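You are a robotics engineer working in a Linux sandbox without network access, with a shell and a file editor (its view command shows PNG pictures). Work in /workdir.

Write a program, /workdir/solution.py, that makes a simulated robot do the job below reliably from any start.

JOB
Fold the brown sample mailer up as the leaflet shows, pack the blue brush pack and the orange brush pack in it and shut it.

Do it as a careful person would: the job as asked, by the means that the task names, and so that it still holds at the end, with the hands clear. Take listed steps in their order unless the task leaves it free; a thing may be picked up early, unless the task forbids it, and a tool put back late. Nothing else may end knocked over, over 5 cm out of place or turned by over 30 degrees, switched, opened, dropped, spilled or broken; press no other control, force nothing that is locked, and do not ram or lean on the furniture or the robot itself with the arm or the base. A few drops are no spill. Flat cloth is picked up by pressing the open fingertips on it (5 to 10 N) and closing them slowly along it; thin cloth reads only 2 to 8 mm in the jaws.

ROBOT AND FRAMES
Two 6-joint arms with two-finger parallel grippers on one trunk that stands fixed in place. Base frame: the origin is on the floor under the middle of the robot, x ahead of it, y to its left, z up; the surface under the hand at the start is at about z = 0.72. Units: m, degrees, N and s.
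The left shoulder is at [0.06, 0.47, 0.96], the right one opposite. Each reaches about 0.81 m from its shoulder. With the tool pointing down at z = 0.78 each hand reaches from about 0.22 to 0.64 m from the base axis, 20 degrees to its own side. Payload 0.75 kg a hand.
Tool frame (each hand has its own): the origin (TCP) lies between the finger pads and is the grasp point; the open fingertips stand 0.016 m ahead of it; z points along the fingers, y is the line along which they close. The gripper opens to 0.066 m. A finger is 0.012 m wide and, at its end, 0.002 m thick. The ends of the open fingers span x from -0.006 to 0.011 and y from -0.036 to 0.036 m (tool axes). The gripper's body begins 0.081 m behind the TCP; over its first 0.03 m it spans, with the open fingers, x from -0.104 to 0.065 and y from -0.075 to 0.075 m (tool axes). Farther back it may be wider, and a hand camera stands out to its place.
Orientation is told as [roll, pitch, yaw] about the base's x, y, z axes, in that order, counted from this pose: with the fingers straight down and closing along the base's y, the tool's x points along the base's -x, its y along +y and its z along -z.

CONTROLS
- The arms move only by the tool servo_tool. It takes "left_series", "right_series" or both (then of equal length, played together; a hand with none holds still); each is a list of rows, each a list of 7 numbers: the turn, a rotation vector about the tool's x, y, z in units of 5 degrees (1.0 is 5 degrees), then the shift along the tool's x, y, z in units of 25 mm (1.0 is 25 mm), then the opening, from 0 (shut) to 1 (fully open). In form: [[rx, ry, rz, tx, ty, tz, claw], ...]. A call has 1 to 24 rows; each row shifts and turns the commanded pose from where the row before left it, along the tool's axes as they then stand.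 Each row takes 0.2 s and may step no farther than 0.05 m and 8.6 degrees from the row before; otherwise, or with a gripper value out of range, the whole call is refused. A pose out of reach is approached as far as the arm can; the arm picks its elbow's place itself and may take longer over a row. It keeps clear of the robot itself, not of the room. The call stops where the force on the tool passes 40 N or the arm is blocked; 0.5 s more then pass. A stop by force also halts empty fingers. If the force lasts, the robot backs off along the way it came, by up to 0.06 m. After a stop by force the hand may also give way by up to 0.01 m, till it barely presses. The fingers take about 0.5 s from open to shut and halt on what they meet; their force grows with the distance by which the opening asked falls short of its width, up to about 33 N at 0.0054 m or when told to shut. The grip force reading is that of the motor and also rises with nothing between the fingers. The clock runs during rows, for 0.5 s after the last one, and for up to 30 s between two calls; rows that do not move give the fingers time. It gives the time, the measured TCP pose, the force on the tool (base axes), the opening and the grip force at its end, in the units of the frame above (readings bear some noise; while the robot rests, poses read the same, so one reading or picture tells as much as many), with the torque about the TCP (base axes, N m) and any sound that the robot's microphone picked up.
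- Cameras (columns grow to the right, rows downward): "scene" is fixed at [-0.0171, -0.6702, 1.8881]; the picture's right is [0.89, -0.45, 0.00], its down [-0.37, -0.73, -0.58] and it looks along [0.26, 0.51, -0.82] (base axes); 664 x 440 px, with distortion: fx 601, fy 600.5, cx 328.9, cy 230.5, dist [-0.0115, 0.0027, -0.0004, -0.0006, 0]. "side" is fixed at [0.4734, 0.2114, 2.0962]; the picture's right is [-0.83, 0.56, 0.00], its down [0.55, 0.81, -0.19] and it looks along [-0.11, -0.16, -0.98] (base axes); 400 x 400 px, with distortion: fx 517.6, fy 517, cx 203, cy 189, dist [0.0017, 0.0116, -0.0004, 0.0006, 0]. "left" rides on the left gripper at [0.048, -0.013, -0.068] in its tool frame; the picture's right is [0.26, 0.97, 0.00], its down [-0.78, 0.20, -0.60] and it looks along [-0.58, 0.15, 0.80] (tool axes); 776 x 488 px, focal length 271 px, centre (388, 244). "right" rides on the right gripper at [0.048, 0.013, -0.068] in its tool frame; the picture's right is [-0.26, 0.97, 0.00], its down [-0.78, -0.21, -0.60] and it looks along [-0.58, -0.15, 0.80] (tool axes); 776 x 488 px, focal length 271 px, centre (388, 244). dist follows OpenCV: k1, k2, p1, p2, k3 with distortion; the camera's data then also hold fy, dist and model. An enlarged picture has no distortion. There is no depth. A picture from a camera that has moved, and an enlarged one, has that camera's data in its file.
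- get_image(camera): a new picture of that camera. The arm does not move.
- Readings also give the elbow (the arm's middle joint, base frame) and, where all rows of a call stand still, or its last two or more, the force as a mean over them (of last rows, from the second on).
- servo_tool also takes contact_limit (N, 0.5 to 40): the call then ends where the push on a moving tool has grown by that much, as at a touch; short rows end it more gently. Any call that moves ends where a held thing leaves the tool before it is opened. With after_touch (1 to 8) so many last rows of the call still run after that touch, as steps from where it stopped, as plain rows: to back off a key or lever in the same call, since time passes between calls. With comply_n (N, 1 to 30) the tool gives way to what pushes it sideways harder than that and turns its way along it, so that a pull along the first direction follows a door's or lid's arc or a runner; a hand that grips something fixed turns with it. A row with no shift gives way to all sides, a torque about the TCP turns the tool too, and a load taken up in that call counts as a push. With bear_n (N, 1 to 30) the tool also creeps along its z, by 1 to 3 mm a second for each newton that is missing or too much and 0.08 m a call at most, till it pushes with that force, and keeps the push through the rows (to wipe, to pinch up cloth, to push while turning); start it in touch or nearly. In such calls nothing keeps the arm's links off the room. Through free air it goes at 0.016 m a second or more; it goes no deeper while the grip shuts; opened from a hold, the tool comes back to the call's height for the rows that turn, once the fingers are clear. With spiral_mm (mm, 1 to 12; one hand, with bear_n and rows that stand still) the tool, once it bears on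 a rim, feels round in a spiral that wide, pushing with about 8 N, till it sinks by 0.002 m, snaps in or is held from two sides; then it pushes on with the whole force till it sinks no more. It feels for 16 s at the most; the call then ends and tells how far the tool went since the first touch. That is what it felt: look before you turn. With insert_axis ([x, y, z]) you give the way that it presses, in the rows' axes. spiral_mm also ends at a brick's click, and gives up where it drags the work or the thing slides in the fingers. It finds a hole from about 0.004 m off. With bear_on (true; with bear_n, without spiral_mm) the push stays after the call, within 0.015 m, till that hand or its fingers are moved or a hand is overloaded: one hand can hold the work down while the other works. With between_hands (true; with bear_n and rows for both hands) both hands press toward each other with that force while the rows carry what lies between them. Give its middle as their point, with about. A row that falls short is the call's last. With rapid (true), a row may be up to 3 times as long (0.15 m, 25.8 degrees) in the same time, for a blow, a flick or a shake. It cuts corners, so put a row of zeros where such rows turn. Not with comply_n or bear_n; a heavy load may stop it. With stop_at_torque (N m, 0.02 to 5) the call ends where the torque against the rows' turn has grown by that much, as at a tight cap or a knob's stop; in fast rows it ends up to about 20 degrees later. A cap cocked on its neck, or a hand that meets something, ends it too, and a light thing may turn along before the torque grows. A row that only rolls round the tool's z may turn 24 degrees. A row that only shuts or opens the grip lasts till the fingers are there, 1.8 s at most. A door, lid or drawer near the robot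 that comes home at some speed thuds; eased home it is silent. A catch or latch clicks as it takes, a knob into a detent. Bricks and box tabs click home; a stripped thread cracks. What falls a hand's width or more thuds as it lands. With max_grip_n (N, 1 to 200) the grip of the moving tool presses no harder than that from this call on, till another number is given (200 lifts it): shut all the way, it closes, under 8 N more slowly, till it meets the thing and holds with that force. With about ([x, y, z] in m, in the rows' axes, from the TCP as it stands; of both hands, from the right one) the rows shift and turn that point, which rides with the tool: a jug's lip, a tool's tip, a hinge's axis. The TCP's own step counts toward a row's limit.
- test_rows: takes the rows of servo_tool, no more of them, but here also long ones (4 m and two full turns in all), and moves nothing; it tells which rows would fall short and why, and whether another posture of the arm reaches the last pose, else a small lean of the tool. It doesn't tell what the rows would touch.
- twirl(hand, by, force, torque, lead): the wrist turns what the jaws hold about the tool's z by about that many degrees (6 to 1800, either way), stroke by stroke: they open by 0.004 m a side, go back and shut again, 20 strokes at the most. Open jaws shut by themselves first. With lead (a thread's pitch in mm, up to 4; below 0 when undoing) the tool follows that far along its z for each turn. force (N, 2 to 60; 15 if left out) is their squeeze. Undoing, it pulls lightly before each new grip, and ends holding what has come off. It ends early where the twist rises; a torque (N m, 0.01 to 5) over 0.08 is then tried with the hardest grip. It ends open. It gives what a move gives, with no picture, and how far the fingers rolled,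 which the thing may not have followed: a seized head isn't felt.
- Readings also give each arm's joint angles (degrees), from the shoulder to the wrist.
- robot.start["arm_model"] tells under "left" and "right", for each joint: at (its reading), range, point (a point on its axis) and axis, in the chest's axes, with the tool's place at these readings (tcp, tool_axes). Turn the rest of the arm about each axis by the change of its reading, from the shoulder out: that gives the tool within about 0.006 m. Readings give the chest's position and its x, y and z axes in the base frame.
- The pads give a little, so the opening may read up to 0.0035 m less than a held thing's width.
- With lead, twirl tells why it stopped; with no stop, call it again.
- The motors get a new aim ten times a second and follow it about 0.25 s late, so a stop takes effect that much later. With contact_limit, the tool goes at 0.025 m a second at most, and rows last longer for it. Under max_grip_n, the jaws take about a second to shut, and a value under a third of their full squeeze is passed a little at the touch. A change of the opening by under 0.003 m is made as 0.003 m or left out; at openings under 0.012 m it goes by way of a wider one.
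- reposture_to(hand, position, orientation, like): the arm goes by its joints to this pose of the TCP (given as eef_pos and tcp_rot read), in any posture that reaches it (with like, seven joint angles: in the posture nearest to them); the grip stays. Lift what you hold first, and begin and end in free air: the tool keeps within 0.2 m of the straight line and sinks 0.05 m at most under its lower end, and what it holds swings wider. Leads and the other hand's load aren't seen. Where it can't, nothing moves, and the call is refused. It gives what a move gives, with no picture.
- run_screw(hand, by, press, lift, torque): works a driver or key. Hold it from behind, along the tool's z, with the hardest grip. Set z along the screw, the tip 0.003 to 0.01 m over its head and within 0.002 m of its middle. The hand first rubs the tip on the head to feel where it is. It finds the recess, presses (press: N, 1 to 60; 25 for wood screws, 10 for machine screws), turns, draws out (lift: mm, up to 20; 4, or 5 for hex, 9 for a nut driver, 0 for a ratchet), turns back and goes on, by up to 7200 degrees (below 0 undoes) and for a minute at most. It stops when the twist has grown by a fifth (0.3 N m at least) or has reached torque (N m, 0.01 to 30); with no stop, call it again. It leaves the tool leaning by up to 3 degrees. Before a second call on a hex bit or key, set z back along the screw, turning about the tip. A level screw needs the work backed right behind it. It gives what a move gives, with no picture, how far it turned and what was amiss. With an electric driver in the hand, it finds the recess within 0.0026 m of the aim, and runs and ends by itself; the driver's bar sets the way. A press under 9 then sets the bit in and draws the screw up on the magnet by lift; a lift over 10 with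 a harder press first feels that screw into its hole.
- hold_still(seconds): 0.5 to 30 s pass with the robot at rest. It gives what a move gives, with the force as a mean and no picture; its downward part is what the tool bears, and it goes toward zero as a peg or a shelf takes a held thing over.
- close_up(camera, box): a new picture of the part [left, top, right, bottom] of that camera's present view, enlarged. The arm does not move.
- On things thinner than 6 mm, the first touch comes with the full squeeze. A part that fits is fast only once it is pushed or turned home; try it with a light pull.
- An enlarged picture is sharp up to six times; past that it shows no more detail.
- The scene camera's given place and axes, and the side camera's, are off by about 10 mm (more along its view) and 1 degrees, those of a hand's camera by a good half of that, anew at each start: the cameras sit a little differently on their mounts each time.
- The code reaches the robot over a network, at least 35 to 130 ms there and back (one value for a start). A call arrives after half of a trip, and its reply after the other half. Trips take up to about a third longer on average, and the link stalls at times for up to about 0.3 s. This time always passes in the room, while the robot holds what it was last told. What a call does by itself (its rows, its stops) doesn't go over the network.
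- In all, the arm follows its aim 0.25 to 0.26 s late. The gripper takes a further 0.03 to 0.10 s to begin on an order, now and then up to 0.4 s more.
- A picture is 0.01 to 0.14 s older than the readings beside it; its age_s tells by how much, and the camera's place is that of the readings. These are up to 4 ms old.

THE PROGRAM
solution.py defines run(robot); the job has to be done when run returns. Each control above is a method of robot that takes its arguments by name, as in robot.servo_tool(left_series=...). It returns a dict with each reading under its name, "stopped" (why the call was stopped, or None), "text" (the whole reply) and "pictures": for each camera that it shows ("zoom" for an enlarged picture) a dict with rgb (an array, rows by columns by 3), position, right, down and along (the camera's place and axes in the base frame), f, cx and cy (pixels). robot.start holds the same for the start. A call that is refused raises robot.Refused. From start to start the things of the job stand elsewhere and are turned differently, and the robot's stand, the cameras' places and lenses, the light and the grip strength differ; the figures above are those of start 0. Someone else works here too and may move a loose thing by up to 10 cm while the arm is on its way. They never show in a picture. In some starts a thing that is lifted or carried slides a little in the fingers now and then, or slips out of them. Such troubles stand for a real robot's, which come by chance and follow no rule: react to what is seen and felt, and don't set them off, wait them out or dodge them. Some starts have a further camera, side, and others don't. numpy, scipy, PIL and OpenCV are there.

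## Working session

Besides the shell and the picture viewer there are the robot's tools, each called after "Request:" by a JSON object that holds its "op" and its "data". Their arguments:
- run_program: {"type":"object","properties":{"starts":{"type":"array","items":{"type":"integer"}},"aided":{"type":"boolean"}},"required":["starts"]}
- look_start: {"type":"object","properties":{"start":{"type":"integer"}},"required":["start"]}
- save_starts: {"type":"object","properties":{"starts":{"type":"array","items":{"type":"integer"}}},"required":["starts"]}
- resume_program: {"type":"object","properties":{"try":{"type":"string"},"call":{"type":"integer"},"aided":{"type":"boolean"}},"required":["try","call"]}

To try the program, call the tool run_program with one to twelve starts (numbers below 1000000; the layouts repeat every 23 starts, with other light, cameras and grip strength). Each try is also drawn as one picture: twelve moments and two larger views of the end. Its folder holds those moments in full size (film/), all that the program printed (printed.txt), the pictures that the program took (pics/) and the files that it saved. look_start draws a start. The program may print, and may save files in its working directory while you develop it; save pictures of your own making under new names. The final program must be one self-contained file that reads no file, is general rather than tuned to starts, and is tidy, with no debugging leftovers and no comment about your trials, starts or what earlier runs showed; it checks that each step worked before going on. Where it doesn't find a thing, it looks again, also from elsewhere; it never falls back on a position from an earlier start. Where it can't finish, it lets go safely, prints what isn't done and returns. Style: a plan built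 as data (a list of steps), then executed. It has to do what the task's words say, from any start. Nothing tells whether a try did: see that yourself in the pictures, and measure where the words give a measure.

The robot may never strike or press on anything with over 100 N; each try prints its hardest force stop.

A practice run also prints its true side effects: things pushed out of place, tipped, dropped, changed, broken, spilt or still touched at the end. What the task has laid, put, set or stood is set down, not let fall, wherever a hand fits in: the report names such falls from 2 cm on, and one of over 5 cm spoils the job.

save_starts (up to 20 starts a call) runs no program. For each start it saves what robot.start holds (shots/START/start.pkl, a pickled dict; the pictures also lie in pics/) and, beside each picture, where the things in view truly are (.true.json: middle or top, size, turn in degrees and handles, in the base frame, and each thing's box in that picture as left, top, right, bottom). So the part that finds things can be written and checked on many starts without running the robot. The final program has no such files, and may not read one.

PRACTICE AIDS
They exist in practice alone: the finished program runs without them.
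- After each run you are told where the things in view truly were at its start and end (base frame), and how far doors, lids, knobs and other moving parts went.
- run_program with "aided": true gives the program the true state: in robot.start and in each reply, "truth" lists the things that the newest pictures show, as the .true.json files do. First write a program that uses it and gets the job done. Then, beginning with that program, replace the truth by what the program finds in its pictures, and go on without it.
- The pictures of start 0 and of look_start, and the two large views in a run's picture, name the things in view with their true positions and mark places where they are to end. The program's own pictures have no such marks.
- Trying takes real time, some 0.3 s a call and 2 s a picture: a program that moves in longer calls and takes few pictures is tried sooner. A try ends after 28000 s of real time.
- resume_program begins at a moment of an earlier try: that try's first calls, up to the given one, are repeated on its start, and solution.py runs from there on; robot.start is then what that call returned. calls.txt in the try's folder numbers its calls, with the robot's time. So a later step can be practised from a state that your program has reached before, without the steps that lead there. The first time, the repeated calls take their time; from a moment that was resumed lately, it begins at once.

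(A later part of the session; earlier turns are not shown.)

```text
truly, at the start (base frame, m): brown sample mailer middle [0.464, 0.268, 0.721], turned -73.0 degrees; blue brush pack middle [0.56, -0.065, 0.733], turned -92.0 degrees; brown sample mailer inside top [0.468, 0.269, 0.723], turned -73.0 degrees; orange brush pack middle [0.48, -0.063, 0.733], turned -92.0 degrees; brown sample mailer left front ear middle [0.353, 0.352, 0.721], turned to -0.0 degrees (shut 90.0, open 0.0); brown sample mailer front wall middle [0.385, 0.244, 0.721], turned to 0.0 degrees (shut 90.0, open 0.0); brown sample mailer left outer wall middle [0.428, 0.387, 0.721], turned to -0.0 degrees (shut 90.0, open 0.0); brown sample mailer left wall top middle [0.418, 0.421, 0.721], turned to -0.0 degrees (shut 90.0, open 0.0); brown sample mailer left inner wall middle [0.408, 0.453, 0.721], turned to -0.0 degrees (shut 90.0, open 0.0); brown sample mailer left back ear middle [0.51, 0.399, 0.721], turned to 0.0 degrees (shut 90.0, open 0.0); brown sample mailer right front ear middle [0.419, 0.136, 0.721], turned to -0.0 degrees (shut 90.0, open 0.0); brown sample mailer back wall middle [0.544, 0.292, 0.721], turned to -0.0 degrees (shut 90.0, open 0.0); brown sample mailer right outer wall middle [0.5, 0.148, 0.721], turned to -0.0 degrees (shut 90.0, open 0.0); brown sample mailer right wall top middle [0.51, 0.115, 0.721], turned to -0.0 degrees (shut 90.0, open 0.0); brown sample mailer right back ear middle [0.575, 0.183, 0.721], turned to 0.0 degrees (shut 90.0, open 0.0); brown sample mailer left lid wing middle [0.591, 0.416, 0.721], turned to 0.0 degrees (shut 90.0, open 0.0)
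truly, at the end (base frame, m): brown sample mailer middle [0.345, 0.143, 0.721], turned -91.0 degrees; blue brush pack middle [0.376, 0.142, 0.732], turned -91.0 degrees; brown sample mailer inside top [0.349, 0.143, 0.723], turned -91.0 degrees; orange brush pack middle [0.337, 0.145, 0.732], turned -91.0 degrees
truly, parts that move: brown sample mailer left front ear turns from 90 (shut) to 0 (open) degrees: -0 at the start, -0.3 to 161.5 on the way, 89.5 at the end; brown sample mailer front wall turns from 90 (shut) to 0 (open) degrees: 0 at the start, 0 to 125.1 on the way, 89.2 at the end; brown sample mailer left outer wall turns from 90 (shut) to 0 (open) degrees: -0 at the start, -1 to 90.5 on the way, 89.6 at the end; brown sample mailer left wall top turns from 90 (shut) to 0 (open) degrees: -0 at the start, -0 to 98.2 on the way, 81.1 at the end; brown sample mailer left inner wall turns from 90 (shut) to 0 (open) degrees: -0 at the start, -0 to 110.9 on the way, 98.2 at the end; brown sample mailer left back ear turns from 90 (shut) to 0 (open) degrees: 0 at the start, -26.7 to 162.2 on the way, 89.5 at the end; brown sample mailer right front ear turns from 90 (shut) to 0 (open) degrees: -0 at the start, -0 to 158.6 on the way, 89.5 at the end; brown sample mailer back wall turns from 90 (shut) to 0 (open) degrees: -0 at the start, -0 to 147.2 on the way, 91.2 at the end
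find the mailer and the tray
fold the front wall up
lift a back ear
raise the back wall
crease the back wall
bring the mailer near
turn the right back ear in
turn the left back ear in
turn the left front ear in
shift the mailer for its right side
  stopped: the front wall is not in the jaws
turn the right front ear in
  not yet
raise the right outer wall
draw the mailer near
raise the left outer wall
roll the left wall in
roll the right wall in
make room for packing
pack the blue brush pack
push the blue brush pack to the back
pack the orange brush pack
fold the tuck flap
fold the right wing
fold the left wing
shut the lid
The mailer is packed and shut.

start 147: the program ran to its end; ended at 1304 s after 603 calls; force stops 1, the hardest at 40 N; side effects: none; picture: runs/062_start147/film.png
truly, at the start (base frame, m): brown sample mailer middle [0.397, 0.228, 0.721], turned -94.0 degrees; blue brush pack middle [0.537, -0.146, 0.733], turned -131.0 degrees; brown sample mailer inside top [0.401, 0.228, 0.723], turned -94.0 degrees; orange brush pack middle [0.477, -0.094, 0.733], turned -131.0 degrees; brown sample mailer left outer wall middle [0.405, 0.353, 0.721], turned to -0.0 degrees (shut 90.0, open 0.0); brown sample mailer left back ear middle [0.485, 0.335, 0.721], turned to 0.0 degrees (shut 90.0, open 0.0); brown sample mailer back wall middle [0.48, 0.222, 0.721], turned to -0.0 degrees (shut 90.0, open 0.0); brown sample mailer left wall top middle [0.407, 0.387, 0.721], turned to -0.0 degrees (shut 90.0, open 0.0); brown sample mailer left front ear middle [0.323, 0.346, 0.721], turned to -0.0 degrees (shut 90.0, open 0.0); brown sample mailer front wall middle [0.314, 0.233, 0.721], turned to 0.0 degrees (shut 90.0, open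 0.0); brown sample mailer left inner wall middle [0.409, 0.421, 0.721], turned to -0.0 degrees (shut 90.0, open 0.0); brown sample mailer left lid wing middle [0.568, 0.322, 0.721], turned to 0.0 degrees (shut 90.0, open 0.0); brown sample mailer lid middle [0.561, 0.217, 0.721], turned to -0.0 degrees (shut 90.0, open 0.0); brown sample mailer right back ear middle [0.471, 0.11, 0.721], turned to 0.0 degrees (shut 90.0, open 0.0); brown sample mailer right outer wall middle [0.389, 0.103, 0.721], turned to -0.0 degrees (shut 90.0, open 0.0); brown sample mailer right front ear middle [0.308, 0.121, 0.721], turned to -0.0 degrees (shut 90.0, open 0.0)
truly, at the end (base frame, m): brown sample mailer middle [0.344, 0.156, 0.721], turned -86.0 degrees; blue brush pack middle [0.374, 0.156, 0.732], turned -87.0 degrees; brown sample mailer inside top [0.348, 0.156, 0.723], turned -86.0 degrees; orange brush pack middle [0.337, 0.156, 0.741], turned -87.0 degrees
truly, parts that move: brown sample mailer left outer wall turns from 90 (shut) to 0 (open) degrees: -0 at the start, -0.4 to 90.4 on the way, 89.6 at the end; brown sample mailer left back ear turns from 90 (shut) to 0 (open) degrees: 0 at the start, -27.9 to 157.9 on the way, 89.5 at the end; brown sample mailer back wall turns from 90 (shut) to 0 (open) degrees: -0 at the start, -0 to 148.2 on the way, 91.2 at the end; brown sample mailer left wall top turns from 90 (shut) to 0 (open) degrees: -0 at the start, -0 to 98.7 on the way, 86.9 at the end; brown sample mailer left front ear turns from 90 (shut) to 0 (open) degrees: -0 at the start, -0.4 to 157 on the way, 89.4 at the end; brown sample mailer front wall turns from 90 (shut) to 0 (open) degrees: 0 at the start, 0 to 127.3 on the way, 89.2 at the end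; brown sample mailer left inner wall turns from 90 (shut) to 0 (open) degrees: -0 at the start, -0.1 to 110.8 on the way, 92.4 at the end; brown sample mailer left lid wing turns from 90 (shut) to 0 (open) degrees: 0 at the start, 0 to 161 on the way, 94.4 at the end
find the mailer and the tray
fold the front wall up
  stopped: stopped in row 4 (left hand): the force on the tool passed its limit at 40 N (the readings are from after the stop); the commanded pose is now the measured one
lift a back ear
raise the back wall
crease the back wall
bring the mailer near
turn the right back ear in
turn the left back ear in
turn the left front ear in
shift the mailer for its right side
turn the right front ear in
raise the right outer wall
draw the mailer near
raise the left outer wall
roll the left wall in
roll the right wall in
make room for packing
pack the blue brush pack
push the blue brush pack to the back
pack the orange brush pack
fold the tuck flap
fold the right wing
fold the left wing
shut the lid
The mailer is packed and shut.

start 150: the program ran to its end; ended at 1303 s after 607 calls; force stops 0; side effects: none; picture: runs/062_start150/film.png
truly, at the start (base frame, m): brown sample mailer middle [0.359, 0.101, 0.721], turned -59.0 degrees; blue brush pack middle [0.473, -0.228, 0.733], turned -70.0 degrees; brown sample mailer inside top [0.362, 0.103, 0.723], turned -59.0 degrees; orange brush pack middle [0.398, -0.256, 0.733], turned -70.0 degrees; black sample tray middle [0.435, -0.242, 0.724], turned -160.0 degrees; brown sample mailer right inner wall middle [0.459, -0.066, 0.721], turned to -0.0 degrees (shut 90.0, open 0.0); brown sample mailer right front ear middle [0.347, -0.038, 0.721], turned to -0.0 degrees (shut 90.0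, open 0.0); brown sample mailer front wall middle [0.288, 0.058, 0.721], turned to 0.0 degrees (shut 90.0, open 0.0); brown sample mailer right wall top middle [0.441, -0.037, 0.721], turned to -0.0 degrees (shut 90.0, open 0.0); brown sample mailer right outer wall middle [0.423, -0.007, 0.721], turned to -0.0 degrees (shut 90.0, open 0.0); brown sample mailer back wall middle [0.43, 0.143, 0.721], turned to -0.0 degrees (shut 90.0, open 0.0); brown sample mailer left front ear middle [0.231, 0.155, 0.721], turned to -0.0 degrees (shut 90.0, open 0.0); brown sample mailer left outer wall middle [0.295, 0.208, 0.721], turned to -0.0 degrees (shut 90.0, open 0.0); brown sample mailer right back ear middle [0.487, 0.046, 0.721], turned to 0.0 degrees (shut 90.0, open 0.0); brown sample mailer left back ear middle [0.371, 0.239, 0.721], turned to 0.0 degrees (shut 90.0, open 0.0); brown sample mailer left wall top middle [0.277, 0.238, 0.721], turned to -0.0 degrees (shut 90.0, open 0.0)
truly, at the end (base frame, m): brown sample mailer middle [0.327, 0.154, 0.721], turned -82.0 degrees; blue brush pack middle [0.356, 0.158, 0.732], turned -81.0 degrees; brown sample mailer inside top [0.33, 0.155, 0.723], turned -82.0 degrees; orange brush pack middle [0.322, 0.153, 0.741], turned -81.0 degrees; blue work t-shirt middle [0.455, 0.653, 0.774], its own corners (two of the hem, then the upper outer ends) [[0.494, 0.732, 0.722], [0.453, 0.688, 0.721], [0.401, 0.736, 0.746], [0.437, 0.73, 0.721]], the middle of its top edge [0.447, 0.637, 0.813], 10% lying open; brown sample mailer left wall top middle [0.313, 0.243, 0.785], turned to 80.8 degrees (shut 90.0, open 0.0); brown sample mailer left back ear middle [0.341, 0.247, 0.751], turned to 89.5 degrees (shut 90.0, open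 0.0); black sample tray middle [0.435, -0.242, 0.724], turned -160.0 degrees
truly, parts that move: brown sample mailer right inner wall turns from 90 (shut) to 0 (open) degrees: -0 at the start, -0 to 110.8 on the way, 97.1 at the end; brown sample mailer right front ear turns from 90 (shut) to 0 (open) degrees: -0 at the start, -0 to 151.4 on the way, 89.4 at the end; brown sample mailer front wall turns from 90 (shut) to 0 (open) degrees: 0 at the start, 0 to 128.8 on the way, 89.2 at the end; brown sample mailer right wall top turns from 90 (shut) to 0 (open) degrees: -0 at the start, -0.4 to 99.3 on the way, 82.2 at the end; brown sample mailer right outer wall turns from 90 (shut) to 0 (open) degrees: -0 at the start, -1.9 to 90.4 on the way, 89.6 at the end; brown sample mailer back wall turns from 90 (shut) to 0 (open) degrees: -0 at the start, -0 to 145.6 on the way, 91.2 at the end; brown sample mailer left front ear turns from 90 (shut) to 0 (open) degrees: -0 at the start, -0 to 159.7 on the way, 89.5 at the end; brown sample mailer left outer wall turns from 90 (shut) to 0 (open) degrees: -0 at the start, -0.5 to 90.5 on the way, 89.6 at the end
find the mailer and the tray
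fold the front wall up
lift a back ear
raise the back wall
crease the back wall
bring the mailer near
turn the right back ear in
turn the left back ear in
turn the left front ear in
shift the mailer for its right side
turn the right front ear in
raise the right outer wall
draw the mailer near
raise the left outer wall
roll the left wall in
roll the right wall in
make room for packing
pack the blue brush pack
push the blue brush pack to the back
pack the orange brush pack
fold the tuck flap
fold the right wing
fold the left wing
shut the lid
The mailer is packed and shut.

start 152: the program ran to its end; ended at 1333 s after 593 calls; force stops 0; side effects: none; picture: runs/062_start152/film.png
truly, at the start (base frame, m): brown sample mailer middle [0.408, 0.192, 0.721], turned -89.0 degrees; blue brush pack middle [0.574, -0.223, 0.733], turned -167.0 degrees; brown sample mailer inside top [0.412, 0.193, 0.723], turned -89.0 degrees; orange brush pack middle [0.556, -0.145, 0.733], turned -167.0 degrees; brown sample mailer left outer wall middle [0.405, 0.317, 0.721], turned to -0.0 degrees (shut 90.0, open 0.0); brown sample mailer left wall top middle [0.404, 0.352, 0.721], turned to -0.0 degrees (shut 90.0, open 0.0); brown sample mailer left back ear middle [0.487, 0.307, 0.721], turned to 0.0 degrees (shut 90.0, open 0.0); brown sample mailer left front ear middle [0.324, 0.303, 0.721], turned to -0.0 degrees (shut 90.0, open 0.0); brown sample mailer back wall middle [0.491, 0.194, 0.721], turned to -0.0 degrees (shut 90.0, open 0.0); brown sample mailer front wall middle [0.326, 0.19, 0.721], turned to 0.0 degrees (shut 90.0, open 0.0); brown sample mailer left inner wall middle [0.404, 0.386, 0.721], turned to -0.0 degrees (shut 90.0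, open 0.0); brown sample mailer right inner wall middle [0.413, -0.001, 0.721], turned to -0.0 degrees (shut 90.0, open 0.0); brown sample mailer left lid wing middle [0.57, 0.301, 0.721], turned to 0.0 degrees (shut 90.0, open 0.0); brown sample mailer lid middle [0.573, 0.196, 0.721], turned to -0.0 degrees (shut 90.0, open 0.0); brown sample mailer right wall top middle [0.412, 0.033, 0.721], turned to -0.0 degrees (shut 90.0, open 0.0); black sample tray middle [0.565, -0.184, 0.724], turned 103.0 degrees
truly, at the end (base frame, m): brown sample mailer middle [0.334, 0.145, 0.721], turned -87.0 degrees; blue brush pack middle [0.364, 0.142, 0.732], turned -87.0 degrees; brown sample mailer inside top [0.338, 0.145, 0.723], turned -87.0 degrees; orange brush pack middle [0.325, 0.141, 0.74], turned -87.0 degrees; brown sample mailer left wall top middle [0.33, 0.235, 0.785], turned to 80.5 degrees (shut 90.0, open 0.0); blue work t-shirt middle [0.555, 0.703, 0.774], its own corners (two of the hem, then the upper outer ends) [[0.594, 0.782, 0.722], [0.553, 0.738, 0.721], [0.501, 0.786, 0.746], [0.537, 0.78, 0.721]], the middle of its top edge [0.547, 0.686, 0.813], 10% lying open
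truly, parts that move: brown sample mailer left outer wall turns from 90 (shut) to 0 (open) degrees: -0 at the start, -1.6 to 91 on the way, 89.6 at the end; brown sample mailer left wall top turns from 90 (shut) to 0 (open) degrees: -0 at the start, -0.1 to 92.9 on the way, 80.5 at the end; brown sample mailer left back ear turns from 90 (shut) to 0 (open) degrees: 0 at the start, -19.6 to 160.4 on the way, 89.5 at the end; brown sample mailer left front ear turns from 90 (shut) to 0 (open) degrees: -0 at the start, -0 to 162.1 on the way, 89.5 at the end; brown sample mailer back wall turns from 90 (shut) to 0 (open) degrees: -0 at the start, -0 to 144.4 on the way, 91.2 at the end; brown sample mailer front wall turns from 90 (shut) to 0 (open) degrees: 0 at the start, 0 to 127.3 on the way, 89.2 at the end; brown sample mailer left inner wall turns from 90 (shut) to 0 (open) degrees: -0 at the start, -0.1 to 110.6 on the way, 98.8 at the end; brown sample mailer right inner wall turns from 90 (shut) to 0 (open) degrees: -0 at the start, -0 to 111.2 on the way, 98.1 at the end
find the mailer and the tray
fold the front wall up
lift a back ear
raise the back wall
crease the back wall
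bring the mailer near
turn the right back ear in
turn the left back ear in
turn the left front ear in
shift the mailer for its right side
turn the right front ear in
raise the right outer wall
draw the mailer near
raise the left outer wall
  stopped: the front wall is not in the jaws
roll the left wall in
roll the right wall in
make room for packing
pack the blue brush pack
push the blue brush pack to the back
pack the orange brush pack
fold the tuck flap
fold the right wing
fold the left wing
shut the lid
The mailer is packed and shut.

start 154: the program ran to its end; ended at 1285 s after 594 calls; force stops 0; side effects: none; picture: runs/062_start154/film.png
truly, at the start (base frame, m): brown sample mailer middle [0.339, 0.137, 0.721], turned -74.0 degrees; blue brush pack middle [0.437, -0.273, 0.733], turned -127.0 degrees; brown sample mailer inside top [0.343, 0.138, 0.723], turned -74.0 degrees; orange brush pack middle [0.373, -0.226, 0.733], turned -127.0 degrees; brown sample mailer back wall middle [0.419, 0.16, 0.721], turned to -0.0 degrees (shut 90.0, open 0.0); brown sample mailer left back ear middle [0.387, 0.268, 0.721], turned to 0.0 degrees (shut 90.0, open 0.0); brown sample mailer lid middle [0.497, 0.183, 0.721], turned to -0.0 degrees (shut 90.0, open 0.0); brown sample mailer left lid wing middle [0.468, 0.283, 0.721], turned to 0.0 degrees (shut 90.0, open 0.0); brown sample mailer left outer wall middle [0.305, 0.257, 0.721], turned to -0.0 degrees (shut 90.0, open 0.0); brown sample mailer left wall top middle [0.295, 0.291, 0.721], turned to -0.0 degrees (shut 90.0, open 0.0); brown sample mailer right back ear middle [0.449, 0.051, 0.721], turned to 0.0 degrees (shut 90.0, open 0.0); brown sample mailer front wall middle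 [0.26, 0.114, 0.721], turned to 0.0 degrees (shut 90.0, open 0.0); brown sample mailer right lid wing middle [0.526, 0.082, 0.721], turned to 0.0 degrees (shut 90.0, open 0.0); brown sample mailer tuck flap middle [0.572, 0.204, 0.721], turned to -0.0 degrees (shut 90.0, open 0.0); brown sample mailer left inner wall middle [0.286, 0.323, 0.721], turned to -0.0 degrees (shut 90.0, open 0.0); brown sample mailer left front ear middle [0.23, 0.223, 0.721], turned to -0.0 degrees (shut 90.0, open 0.0)
truly, at the end (base frame, m): brown sample mailer middle [0.326, 0.15, 0.721], turned -90.0 degrees; blue brush pack middle [0.356, 0.155, 0.732], turned -91.0 degrees; brown sample mailer inside top [0.33, 0.15, 0.723], turned -90.0 degrees; orange brush pack middle [0.317, 0.149, 0.732], turned -91.0 degrees; blue work t-shirt middle [0.455, 0.653, 0.774], its own corners (two of the hem, then the upper outer ends) [[0.494, 0.732, 0.722], [0.453, 0.688, 0.721], [0.401, 0.736, 0.746], [0.437, 0.73, 0.721]], the middle of its top edge [0.447, 0.637, 0.813], 10% lying open; brown sample mailer left wall top middle [0.327, 0.241, 0.785], turned to 80.4 degrees (shut 90.0, open 0.0); brown sample mailer left back ear middle [0.355, 0.24, 0.751], turned to 89.5 degrees (shut 90.0, open 0.0)
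truly, parts that move: brown sample mailer back wall turns from 90 (shut) to 0 (open) degrees: -0 at the start, -0 to 146.6 on the way, 91.2 at the end; brown sample mailer left back ear turns from 90 (shut) to 0 (open) degrees: 0 at the start, -24.9 to 161.8 on the way, 89.5 at the end; brown sample mailer lid turns from 90 (shut) to 0 (open) degrees: -0 at the start, -5.7 to 91.5 on the way, 91.4 at the end; brown sample mailer left lid wing turns from 90 (shut) to 0 (open) degrees: 0 at the start, 0 to 161.3 on the way, 94.2 at the end; brown sample mailer left outer wall turns from 90 (shut) to 0 (open) degrees: -0 at the start, -1.6 to 90.6 on the way, 89.6 at the end; brown sample mailer left wall top turns from 90 (shut) to 0 (open) degrees: -0 at the start, -0.1 to 97.8 on the way, 80.4 at the end; brown sample mailer right back ear turns from 90 (shut) to 0 (open) degrees: 0 at the start, -24.2 to 158.9 on the way, 89.5 at the end; brown sample mailer front wall turns from 90 (shut) to 0 (open) degrees: 0 at the start, 0 to 137.5 on the way, 89.2 at the end
find the mailer and the tray
fold the front wall up
lift a back ear
raise the back wall
crease the back wall
bring the mailer near
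turn the right back ear in
turn the left back ear in
turn the left front ear in
shift the mailer for its right side
turn the right front ear in
raise the right outer wall
draw the mailer near
raise the left outer wall
roll the left wall in
roll the right wall in
make room for packing
pack the blue brush pack
push the blue brush pack to the back
pack the orange brush pack
fold the tuck flap
fold the right wing
fold the left wing
shut the lid
The mailer is packed and shut.
```

```bash
cd /workdir; cat /tmp/sheet.py; ls runs/062_start142 | head; ls runs/062_start142/pics | wc -l; python3 - <<'E'
from PIL import Image, ImageDraw
import glob
S=[141,160,145,138,139,144,146,147,150,152,154]
W,H=388,244
sheet=Image.new('RGB',(W*4,H*6),'white')
for i,s in enumerate(S):
    fs=sorted(glob.glob(f'runs/062_start{s}/pics/*.png'))[-2:]
    for j,f in enumerate(fs):
        im=Image.open(f).convert('RGB'); im.thumbnail((W,H))
        ImageDraw.Draw(im).text((3,3),f'{s} {f.split("/")[-1]}',fill='red')
        k=2*i+j
        sheet.paste(im,((k%4)*W,(k//4)*H))
sheet.save('/tmp/ends.png')
E
```

```text
import sys,glob
from PIL import Image, ImageDraw
run,s,a,b=sys.argv[1],sys.argv[2],int(sys.argv[3]),int(sys.argv[4])
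fs=[f for f in sorted(glob.glob(f'/workdir/runs/{run}_start{s}/pics/*.png')) if a<=int(f.split('/')[-1].split('_')[0])<=b]
n=len(fs); c=4; w,h=388,244
W=Image.new('RGB',(c*w,((n+c-1)//c)*h))
for i,f in enumerate(fs):
    im=Image.open(f).convert('RGB').resize((w,h))
    ImageDraw.Draw(im).text((4,4),f.split('/')[-1],fill=(255,0,0))
    W.paste(im,((i%c)*w,(i//c)*h))
W.save('/tmp/sheet.png'); print(n)
calls.txt
film
film.png
pics
printed.txt
solution.py
192
```

View /tmp/ends.png

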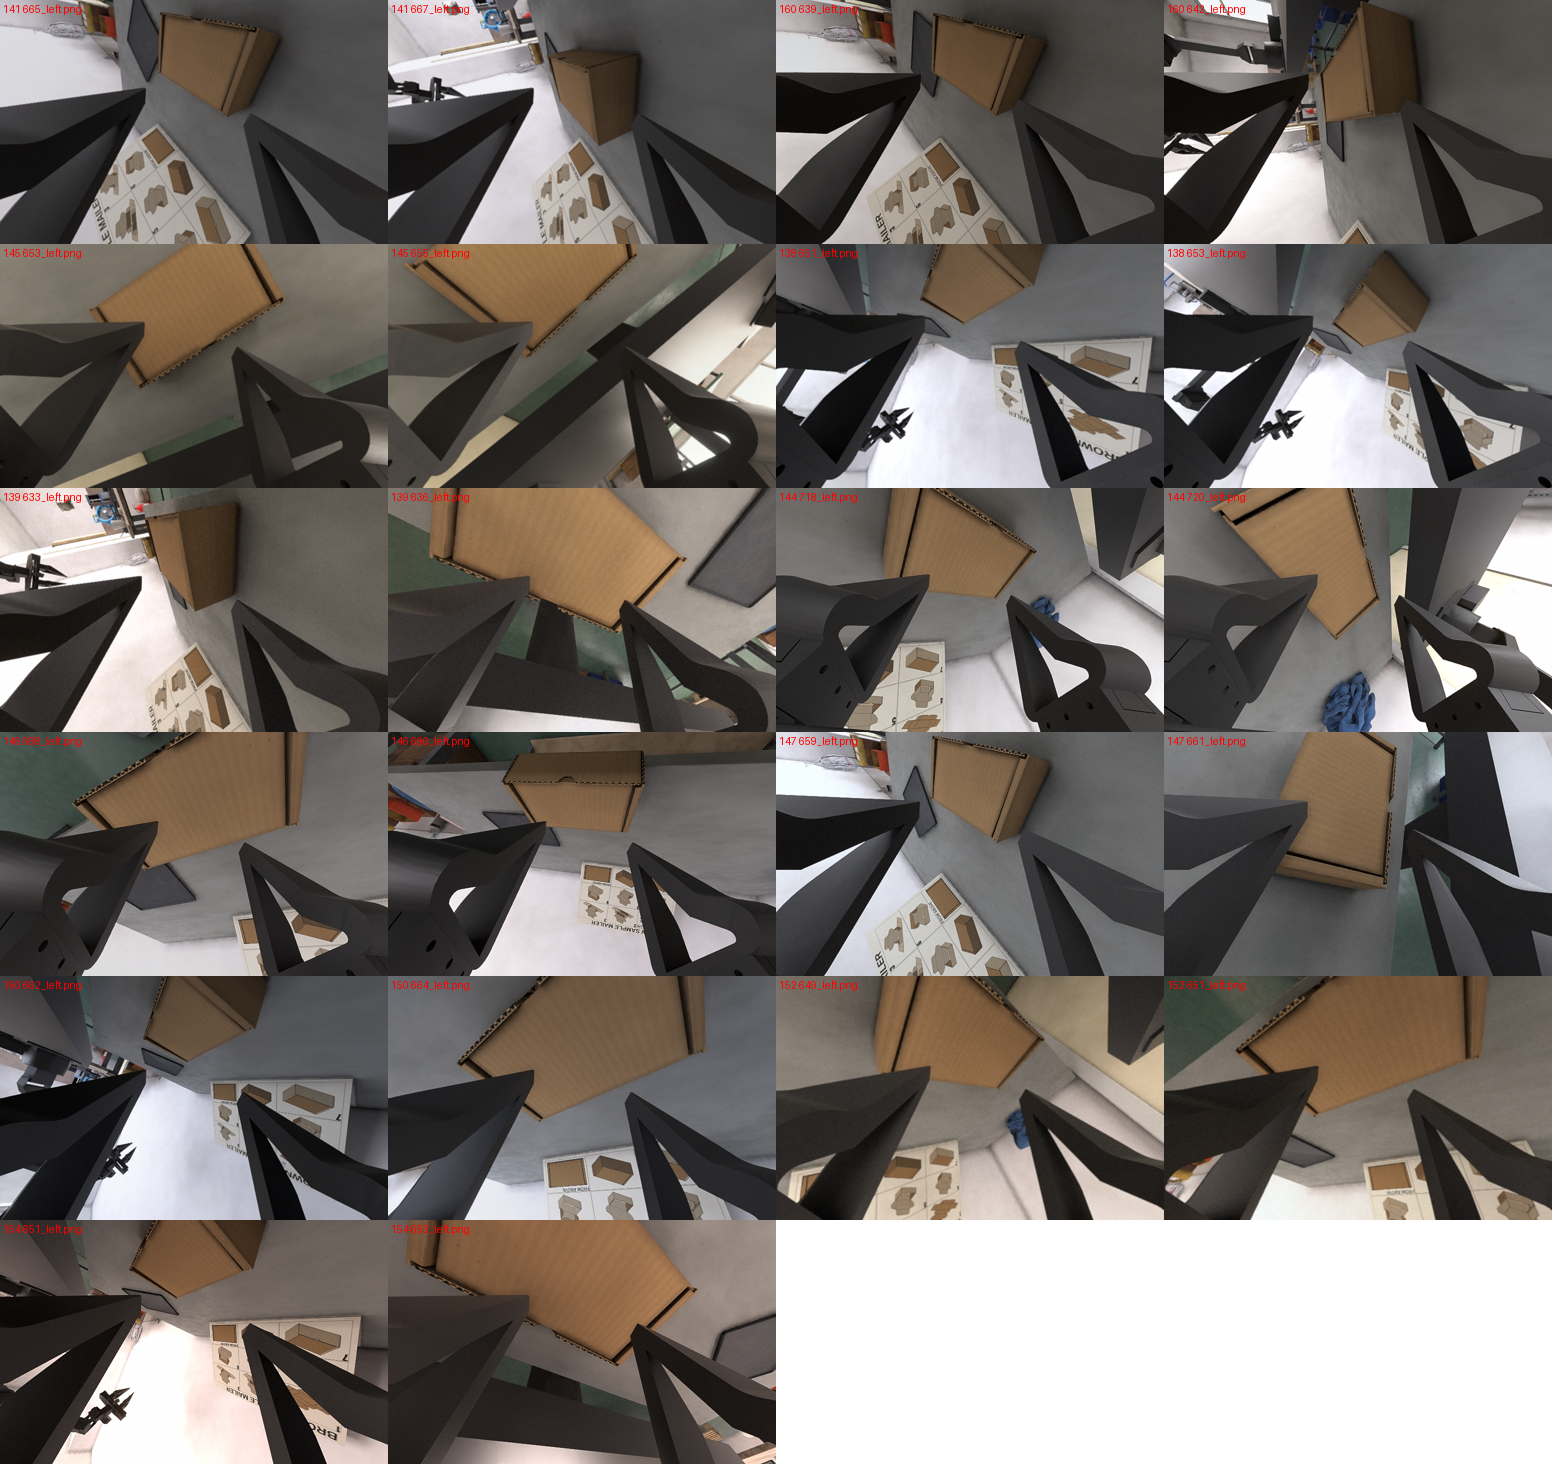

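View /workdir/runs/062_start142/film.png

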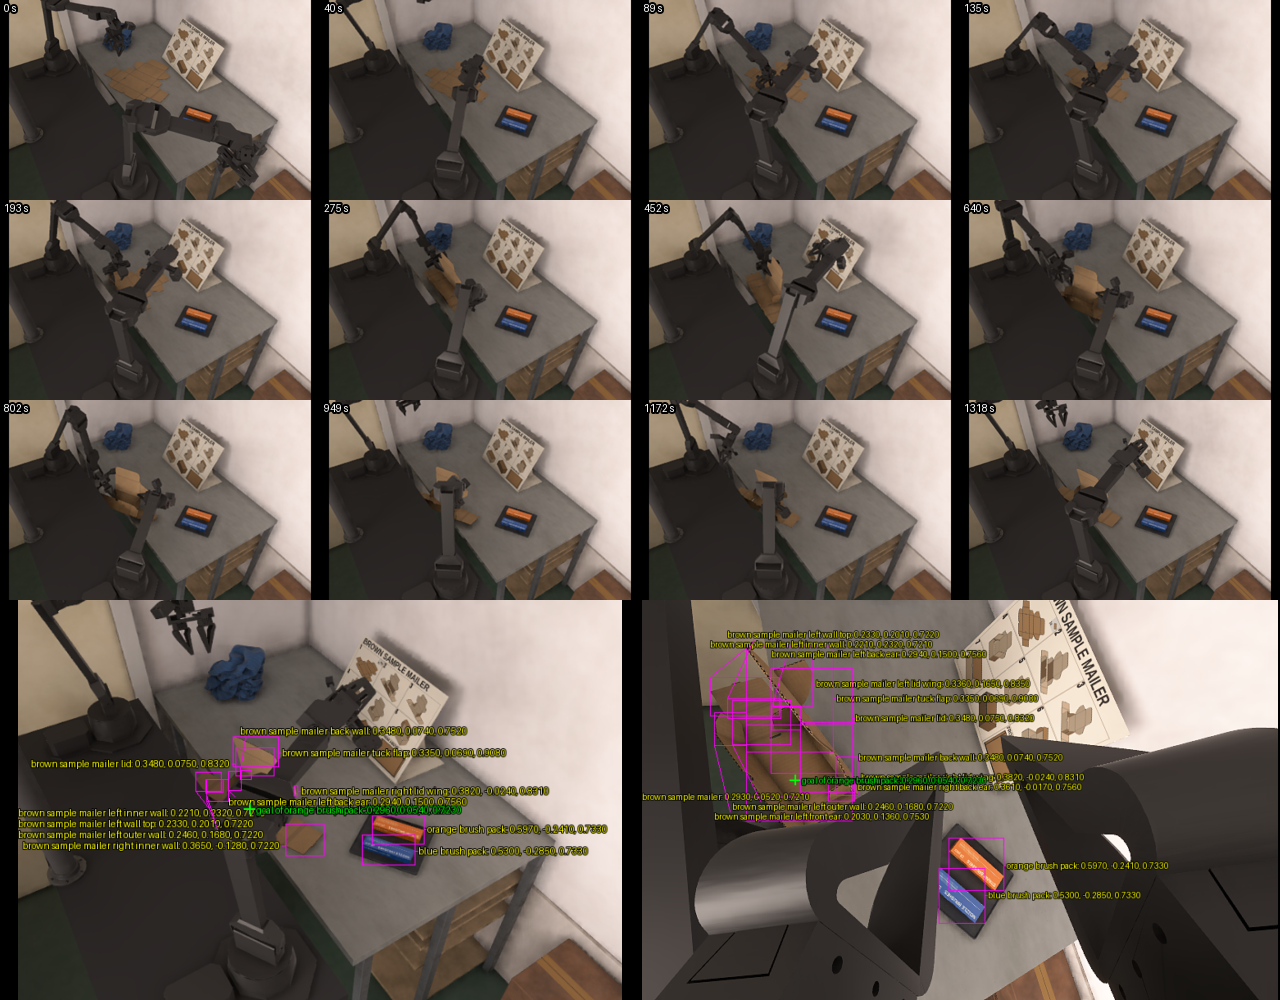

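```bash
cd /workdir/runs/062_start142; head -3 calls.txt | cut -c1-300; awk '{print substr($0,1,110)}' calls.txt | sed -n '125,330p' | cut -c1-100 | awk 'NR%1==0' | head -210; ls pics | tr '\n' ' '
```

```text
1 1.7 s reposture_to
2 2.9 s servo_tool
3 5.0 s reposture_to
125 251.0 s get_image
126 257.2 s reposture_to
127 259.2 s servo_tool
128 260.4 s servo_tool
129 265.0 s servo_tool
130 266.4 s servo_tool
131 271.8 s servo_tool
132 274.6 s servo_tool
133 277.1 s hold_still
134 281.1 s servo_tool
135 282.5 s servo_tool
136 284.6 s servo_tool
137 287.9 s reposture_to
138 289.3 s servo_tool
139 289.3 s get_image
140 293.7 s reposture_to
141 295.5 s reposture_to
142 296.9 s servo_tool
143 298.5 s servo_tool
144 300.9 s servo_tool
145 302.2 s servo_tool
146 307.6 s servo_tool
147 308.6 s servo_tool
148 311.4 s servo_tool
149 313.6 s servo_tool
150 314.8 s servo_tool
151 315.9 s servo_tool
152 317.1 s servo_tool
153 318.3 s servo_tool
154 319.5 s servo_tool
155 325.0 s hold_still
156 329.0 s servo_tool
157 332.0 s servo_tool
158 335.0 s reposture_to
159 336.2 s reposture_to
160 337.6 s servo_tool
161 337.6 s get_image
162 343.4 s reposture_to
163 347.4 s reposture_to
164 348.5 s reposture_to
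165 348.6 s get_image
166 356.0 s servo_tool
167 357.6 s reposture_to
168 360.3 s reposture_to
169 360.3 s get_image
170 368.7 s reposture_to
171 371.7 s reposture_to
172 372.7 s reposture_to
173 374.1 s servo_tool
174 374.1 s get_image
175 375.8 s servo_tool
176 378.0 s servo_tool
177 379.4 s servo_tool
178 380.8 s servo_tool
179 381.9 s servo_tool
180 385.5 s reposture_to
181 388.0 s servo_tool
182 388.1 s get_image
183 396.2 s reposture_to
184 398.4 s servo_tool
185 399.5 s servo_tool
186 402.7 s reposture_to
187 402.7 s get_image
188 410.0 s reposture_to
189 412.4 s reposture_to
190 413.5 s reposture_to
191 415.1 s servo_tool
192 416.9 s servo_tool
193 422.2 s servo_tool
194 423.0 s servo_tool
195 427.6 s hold_still
196 429.8 s servo_tool
197 431.4 s servo_tool
198 433.8 s reposture_to
199 435.9 s reposture_to
200 437.4 s servo_tool
201 437.5 s get_image
202 442.2 s reposture_to
203 442.3 s get_image
204 451.9 s servo_tool
205 454.9 s servo_tool
206 456.7 s reposture_to
207 460.0 s reposture_to
208 460.1 s get_image
209 467.5 s reposture_to
210 470.9 s reposture_to
211 471.9 s reposture_to
212 473.3 s servo_tool
213 473.4 s get_image
214 475.1 s servo_tool
215 477.5 s servo_tool
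216 478.9 s servo_tool
217 480.2 s servo_tool
218 481.4 s servo_tool
219 485.8 s reposture_to
220 487.2 s servo_tool
221 487.3 s get_image
222 502.9 s reposture_to
223 505.5 s reposture_to
224 507.1 s servo_tool
225 508.7 s servo_tool
226 514.1 s servo_tool
227 514.8 s servo_tool
228 519.4 s hold_still
229 521.8 s servo_tool
230 523.4 s servo_tool
231 526.6 s reposture_to
232 528.2 s servo_tool
233 528.2 s get_image
234 535.6 s reposture_to
235 535.7 s get_image
236 553.0 s reposture_to
237 554.0 s reposture_to
238 555.6 s servo_tool
239 557.2 s servo_tool
240 560.1 s servo_tool
241 561.7 s servo_tool
242 563.5 s servo_tool
243 565.3 s servo_tool
244 567.1 s reposture_to
245 568.4 s servo_tool
246 570.2 s servo_tool
247 571.8 s servo_tool
248 573.4 s reposture_to
249 577.3 s reposture_to
250 579.0 s servo_tool
251 579.1 s get_image
252 583.6 s reposture_to
253 586.0 s reposture_to
254 586.0 s get_image
255 597.4 s reposture_to
256 597.5 s get_image
257 605.1 s reposture_to
258 606.4 s reposture_to
259 607.7 s servo_tool
260 607.8 s get_image
261 609.5 s servo_tool
262 611.9 s servo_tool
263 613.3 s servo_tool
264 614.4 s servo_tool
265 615.6 s servo_tool
266 619.0 s reposture_to
267 620.0 s reposture_to
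268 621.3 s servo_tool
269 621.4 s get_image
270 627.5 s reposture_to
271 627.5 s get_image
272 639.6 s reposture_to
273 639.7 s get_image
274 654.3 s reposture_to
275 657.5 s reposture_to
276 658.6 s reposture_to
277 660.1 s servo_tool
278 661.9 s servo_tool
279 667.3 s servo_tool
280 669.9 s servo_tool
281 674.5 s hold_still
282 679.9 s servo_tool
283 681.4 s servo_tool
284 683.7 s reposture_to
285 687.2 s reposture_to
286 688.3 s reposture_to
287 689.8 s servo_tool
288 689.9 s get_image
289 697.2 s reposture_to
290 697.3 s get_image
291 708.3 s reposture_to
292 708.4 s get_image
293 720.1 s reposture_to
294 720.2 s get_image
295 741.9 s reposture_to
296 742.0 s get_image
297 759.1 s reposture_to
298 760.9 s reposture_to
299 761.1 s get_image
300 793.0 s reposture_to
301 794.6 s servo_tool
302 796.2 s servo_tool
303 801.6 s servo_tool
304 802.7 s servo_tool
305 807.3 s hold_still
306 810.5 s servo_tool
307 812.1 s servo_tool
308 814.5 s reposture_to
309 816.8 s reposture_to
310 817.9 s reposture_to
311 819.4 s servo_tool
312 819.5 s get_image
313 824.9 s reposture_to
314 825.0 s get_image
315 835.4 s reposture_to
316 835.5 s get_image
317 849.8 s servo_tool
318 852.8 s servo_tool
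319 854.6 s reposture_to
320 856.8 s reposture_to
321 860.4 s reposture_to
322 861.8 s servo_tool
323 861.8 s get_image
324 866.8 s reposture_to
325 868.1 s servo_tool
326 868.2 s get_image
327 869.6 s servo_tool
328 871.0 s servo_tool
329 872.6 s servo_tool
330 874.1 s servo_tool
000_left.json 000_left.png 000_right.json 000_right.png 000_scene.json 000_scene.png 000_side.json 000_side.png 007_left.json 007_left.png 009_left.json 009_left.png 012_left.json 012_left.png 014_left.json 014_left.png 017_left.json 017_left.png 019_left.json 019_left.png 023_left.json 023_left.png 025_left.json 025_left.png 029_right.json 029_right.png 032_right.json 032_right.png 034_right.json 034_right.png 037_right.json 037_right.png 039_right.json 039_right.png 043_right.json 043_right.png 046_right.json 046_right.png 050_right.json 050_right.png 054_left.json 054_left.png 058_left.json 058_left.png 078_left.json 078_left.png 081_left.json 081_left.png 084_left.json 084_left.png 127_left.json 127_left.png 129_left.json 129_left.png 134_right.json 134_right.png 155_left.json 155_left.png 172_left.json 172_left.png 196_left.json 196_left.png 201_left.json 201_left.png 205_left.json 205_left.png 211_left.json 211_left.png 219_right.json 219_right.png 225_right.json 225_right.png 240_right.json 240_right.png 242_right.json 242_right.png 248_right.json 248_right.png 253_right.json 253_right.png 262_left.json 262_left.png 275_left.json 275_left.png 278_left.json 278_left.png 295_right.json 295_right.png 298_right.json 298_right.png 301_right.json 301_right.png 305_right.json 305_right.png 314_left.json 314_left.png 316_left.json 316_left.png 319_left.json 319_left.png 335_left.json 335_left.png 337_left.json 337_left.png 339_left.json 339_left.png 342_left.json 342_left.png 344_left.json 344_left.png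 348_left.json 348_left.png 362_left.json 362_left.png 364_left.json 364_left.png 366_left.json 366_left.png 374_right.json 374_right.png 377_right.json 377_right.png 384_left.json 384_left.png 388_left.json 388_left.png 391_left.json 391_left.png 396_right.json 396_right.png 399_right.json 399_right.png 407_right.json 407_right.png 410_right.json 410_right.png 413_right.json 413_right.png 416_right.json 416_right.png 422_left.json 422_left.png 438_left.json 438_left.png 442_left.json 442_left.png 447_right.json 447_right.png 450_right.json 450_right.png 456_left.json 456_left.png 474_right.json 474_right.png 477_right.json 477_right.png 479_right.json 479_right.png 482_right.json 482_right.png 488_left.json 488_left.png 505_left.json 505_left.png 507_left.json 507_left.png 512_right.json 512_right.png 515_right.json 515_right.png 521_left.json 521_left.png 539_right.json 539_right.png 542_right.json 542_right.png 545_right.json 545_right.png 549_right.json 549_right.png 556_left.json 556_left.png 573_left.json 573_left.png 577_left.json 577_left.png 582_right.json 582_right.png 586_right.json 586_right.png 592_left.json 592_left.png 
```

```bash
cd /workdir; grep -n "^def \|^class " solution.py | tr '\n' ' ' | sed 's/def //g' | cut -c1-9000
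```

```text
33:sin(degrees): 38:cos(degrees): 43:from_rpy(rpy): 48:to_rpy(R): 53:rotvec(R): 58:rotation(v): 63:unit(v): 68:block(xs, ys, zs): 80:ik(hand, p, R, flip=False): 107:fk(hand, q, full=False): 124:gravity(hand, q): 143:_mirror(half): 148:_panels(): 200:about_axis(axis, a): 207:panel_frames(ang): 221:_samples(step=5.0): 272:hidden(P, eye, Rs, ts, own, slack=0.002): 312:class Short(Exception): 316:class NoWay(Short): 320:load(hand, q, F): 327:attitude(body, mount): 334:class Arm: 398:class Rig: 625:edges(*spans, step=14): 637:hand_points(hand, width=0): 652:clearance(P, angles, pushed=(), nearest=24, spare=5): 675:heights(rig, P): 681:edge_gap(p, R, angles): 698:ik_rows(hand, p, R, flip): 723:room(rig, hand, p, R): 736:room_near(rig, hand, p, R, near): 745:tilted(t, az): 761:steer(rig, hand, stations, keep=600, rigid=False, holding=False, turn=50): 815:poke(rig, P, angles, pushed, dislike=0): 821:point(panel, angles, P): 828:leaned(rig, P, body, across, width, angles, pushed=(), most=40, dislike=0, scale=25, pivot=0, step=8): 845:carried(rig, station, route): 859:finger_parts(width): 868:arm_parts(arm, q=None): 884:class View: 965:distance_map(level): 974:locate(view, mask, shapes, height, centre, reach, yaws, cell=0.004): 1005:placed(P, pose): 1010:turned(pose): 1018:board_points(pose, angles, panels, P): 1028:silhouette(view, pose, angles): 1038:rim(view, pose, angles): 1061:fit_camera(view, pose): 1101:snap(rig, hand): 1120:solve_arms(rig): 1151:shots_apart(rig): 1164:add_shot(rig, hand, view): 1174:fk_rows(hand, Q): 1189:arm_points(rig, hand, Q, width): 1204:margins(rig, hand, Q, width): 1221:gaps(rig, hand, Q, width): 1226:travel(rig, hand, q, width=None, want=22): 1270:viewpoints(rig, hand, targets, distances, count=500): 1286:gather(rig, hand, count): 1323:_carries():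 1336:unpack(x): 1341:state_of(rig): 1346:edges_seen(view, pose, angles): 1381:evidence(view, uv, normal, length, outer, offsets): 1393:class Fit: 1524:visible_edges(view, pose, angles): 1532:preview(rig, hand, q): 1541:best_view(rig, hand, wanted, known, used): 1586:gaze(rig, hand, P, distances, earlier=()): 1608:patch(centre, half, height=TABLE): 1613:latched_hinges(rig): 1621:spreads(rig, wanted=()): 1627:look(rig, hand, *wanted, views=1): 1668:glance(rig, hand): 1684:pack_corners(pack): 1689:colour_patches(view, name): 1696:rough_packs(view, name): 1708:pack_map(view, name, pack): 1719:top_rim(half): 1727:outline_misfit(view, distance, pack, P): 1737:fit_pack(rig, views, name, rough): 1785:over_floor(rig, pack): 1790:upright(axes): 1795:locate_pack(rig, hand, name, near): 1824:tray_in(view): 1841:locate_tray(rig): 1860:home(rig, *hands): 1867:stand_off(rig, hand, goal, *offsets): 1875:hover(rig, hand, goal, rise, back=0): 1881:approach(rig, hand, goal, rise, back=0): 1890:leave(rig, hand, rise, back=0): 1903:shut_jaws(way): 1908:outline(angles, below=0.035): 1915:pose_of(rig): 1920:set_pose(rig, pose): 1925:tray_gap(rig, P): 1931:route_to(rig, P, goal, apart): 1958:leeway(rig, hand, stations, places): 1974:find_place(rig, P, best, scale, needs, apart=0.016): 2001:carry(rig, hand, route, force=2): 2013:arrived(rig): 2026:note_room(rig): 2033:find_blank(rig): 2050:survey(rig): 2080:astride(rig, hinge, out, r, roll, width, z=0, most=8): 2095:unbite(rig, hand): 2114:lever(rig, hand, hinge, out, length, top=48, most=8): 2139:creasing(rig, hinge): 2150:crimp(rig, hand, hinge, route): 2198:nudge(rig, hand, far): 2216:front_wall(rig, hand): 2264:pin(rig, hand): 2272:lift_ear(rig, hand): 2280:flipped(hand, w): 2288:raise_back(rig, hand): 2330:press_back(rig, hand): 2380:front_grip(rig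, hand, width=0, shift=0): 2403:borne(station): 2408:tipped(rig, p, R): 2415:front_need(rig, hand, tipping=False): 2425:tips_next(rig, hand): 2430:take_front(rig, hand): 2454:lid_grip(rig, hand, back, Y, width, most=41): 2463:take_lid(rig, hand): 2485:take_side(rig, hand): 2510:bear_down(rig, hand): 2526:let_go(rig): 2539:hold_by(rig, holder): 2556:ear_needs(rig, e): 2572:ear_place(rig): 2587:flap_place(rig): 2602:wall_place(rig): 2619:pack_place(rig): 2627:slide(rig, hand, place): 2637:turn_ear(rig, hand, wall): 2668:chain(hand): 2673:on_flap(hand, r, *angles, X=6): 2678:flap_finger(rig, hand, which, P, up, width): 2692:raise_wall(rig, hand): 2728:square(rig, hand): 2750:wall_jaws(rig, hand, low, lean, width, outer=90, most=36): 2769:wring(rig, hand): 2803:roll_wall(rig, hand): 2851:latched(rig, hand): 2870:boxed(rig, name): 2875:packed(rig, name, berth): 2886:pack_way(rig, hand, pack, place, lean, tilts, most): 2948:stopover(rig): 2958:two_tips(rig, P, width): 2966:shove_pack(rig, name, berth): 3023:carry_pack(rig, hand, name, way): 3052:pack_in(rig, hand, name, berth): 3081:push_back(rig, hand, name, berth): 3115:beside(rig, hand, panel, A, P, width, finger, leans, best, pushed=()): 3140:fold_tuck(rig, hand): 3168:fold_wing(rig, hand): 3211:shut_lid(rig, hand): 3260:back_off(rig): 3289:past(**angles): 3294:ear_step(hand, wall): 3307:raise_step(hand): 3315:roll_step(hand): 3323:pack_step(what, act, hand, name, berth): 3377:attempt(rig, step): 3412:run(robot): 
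```

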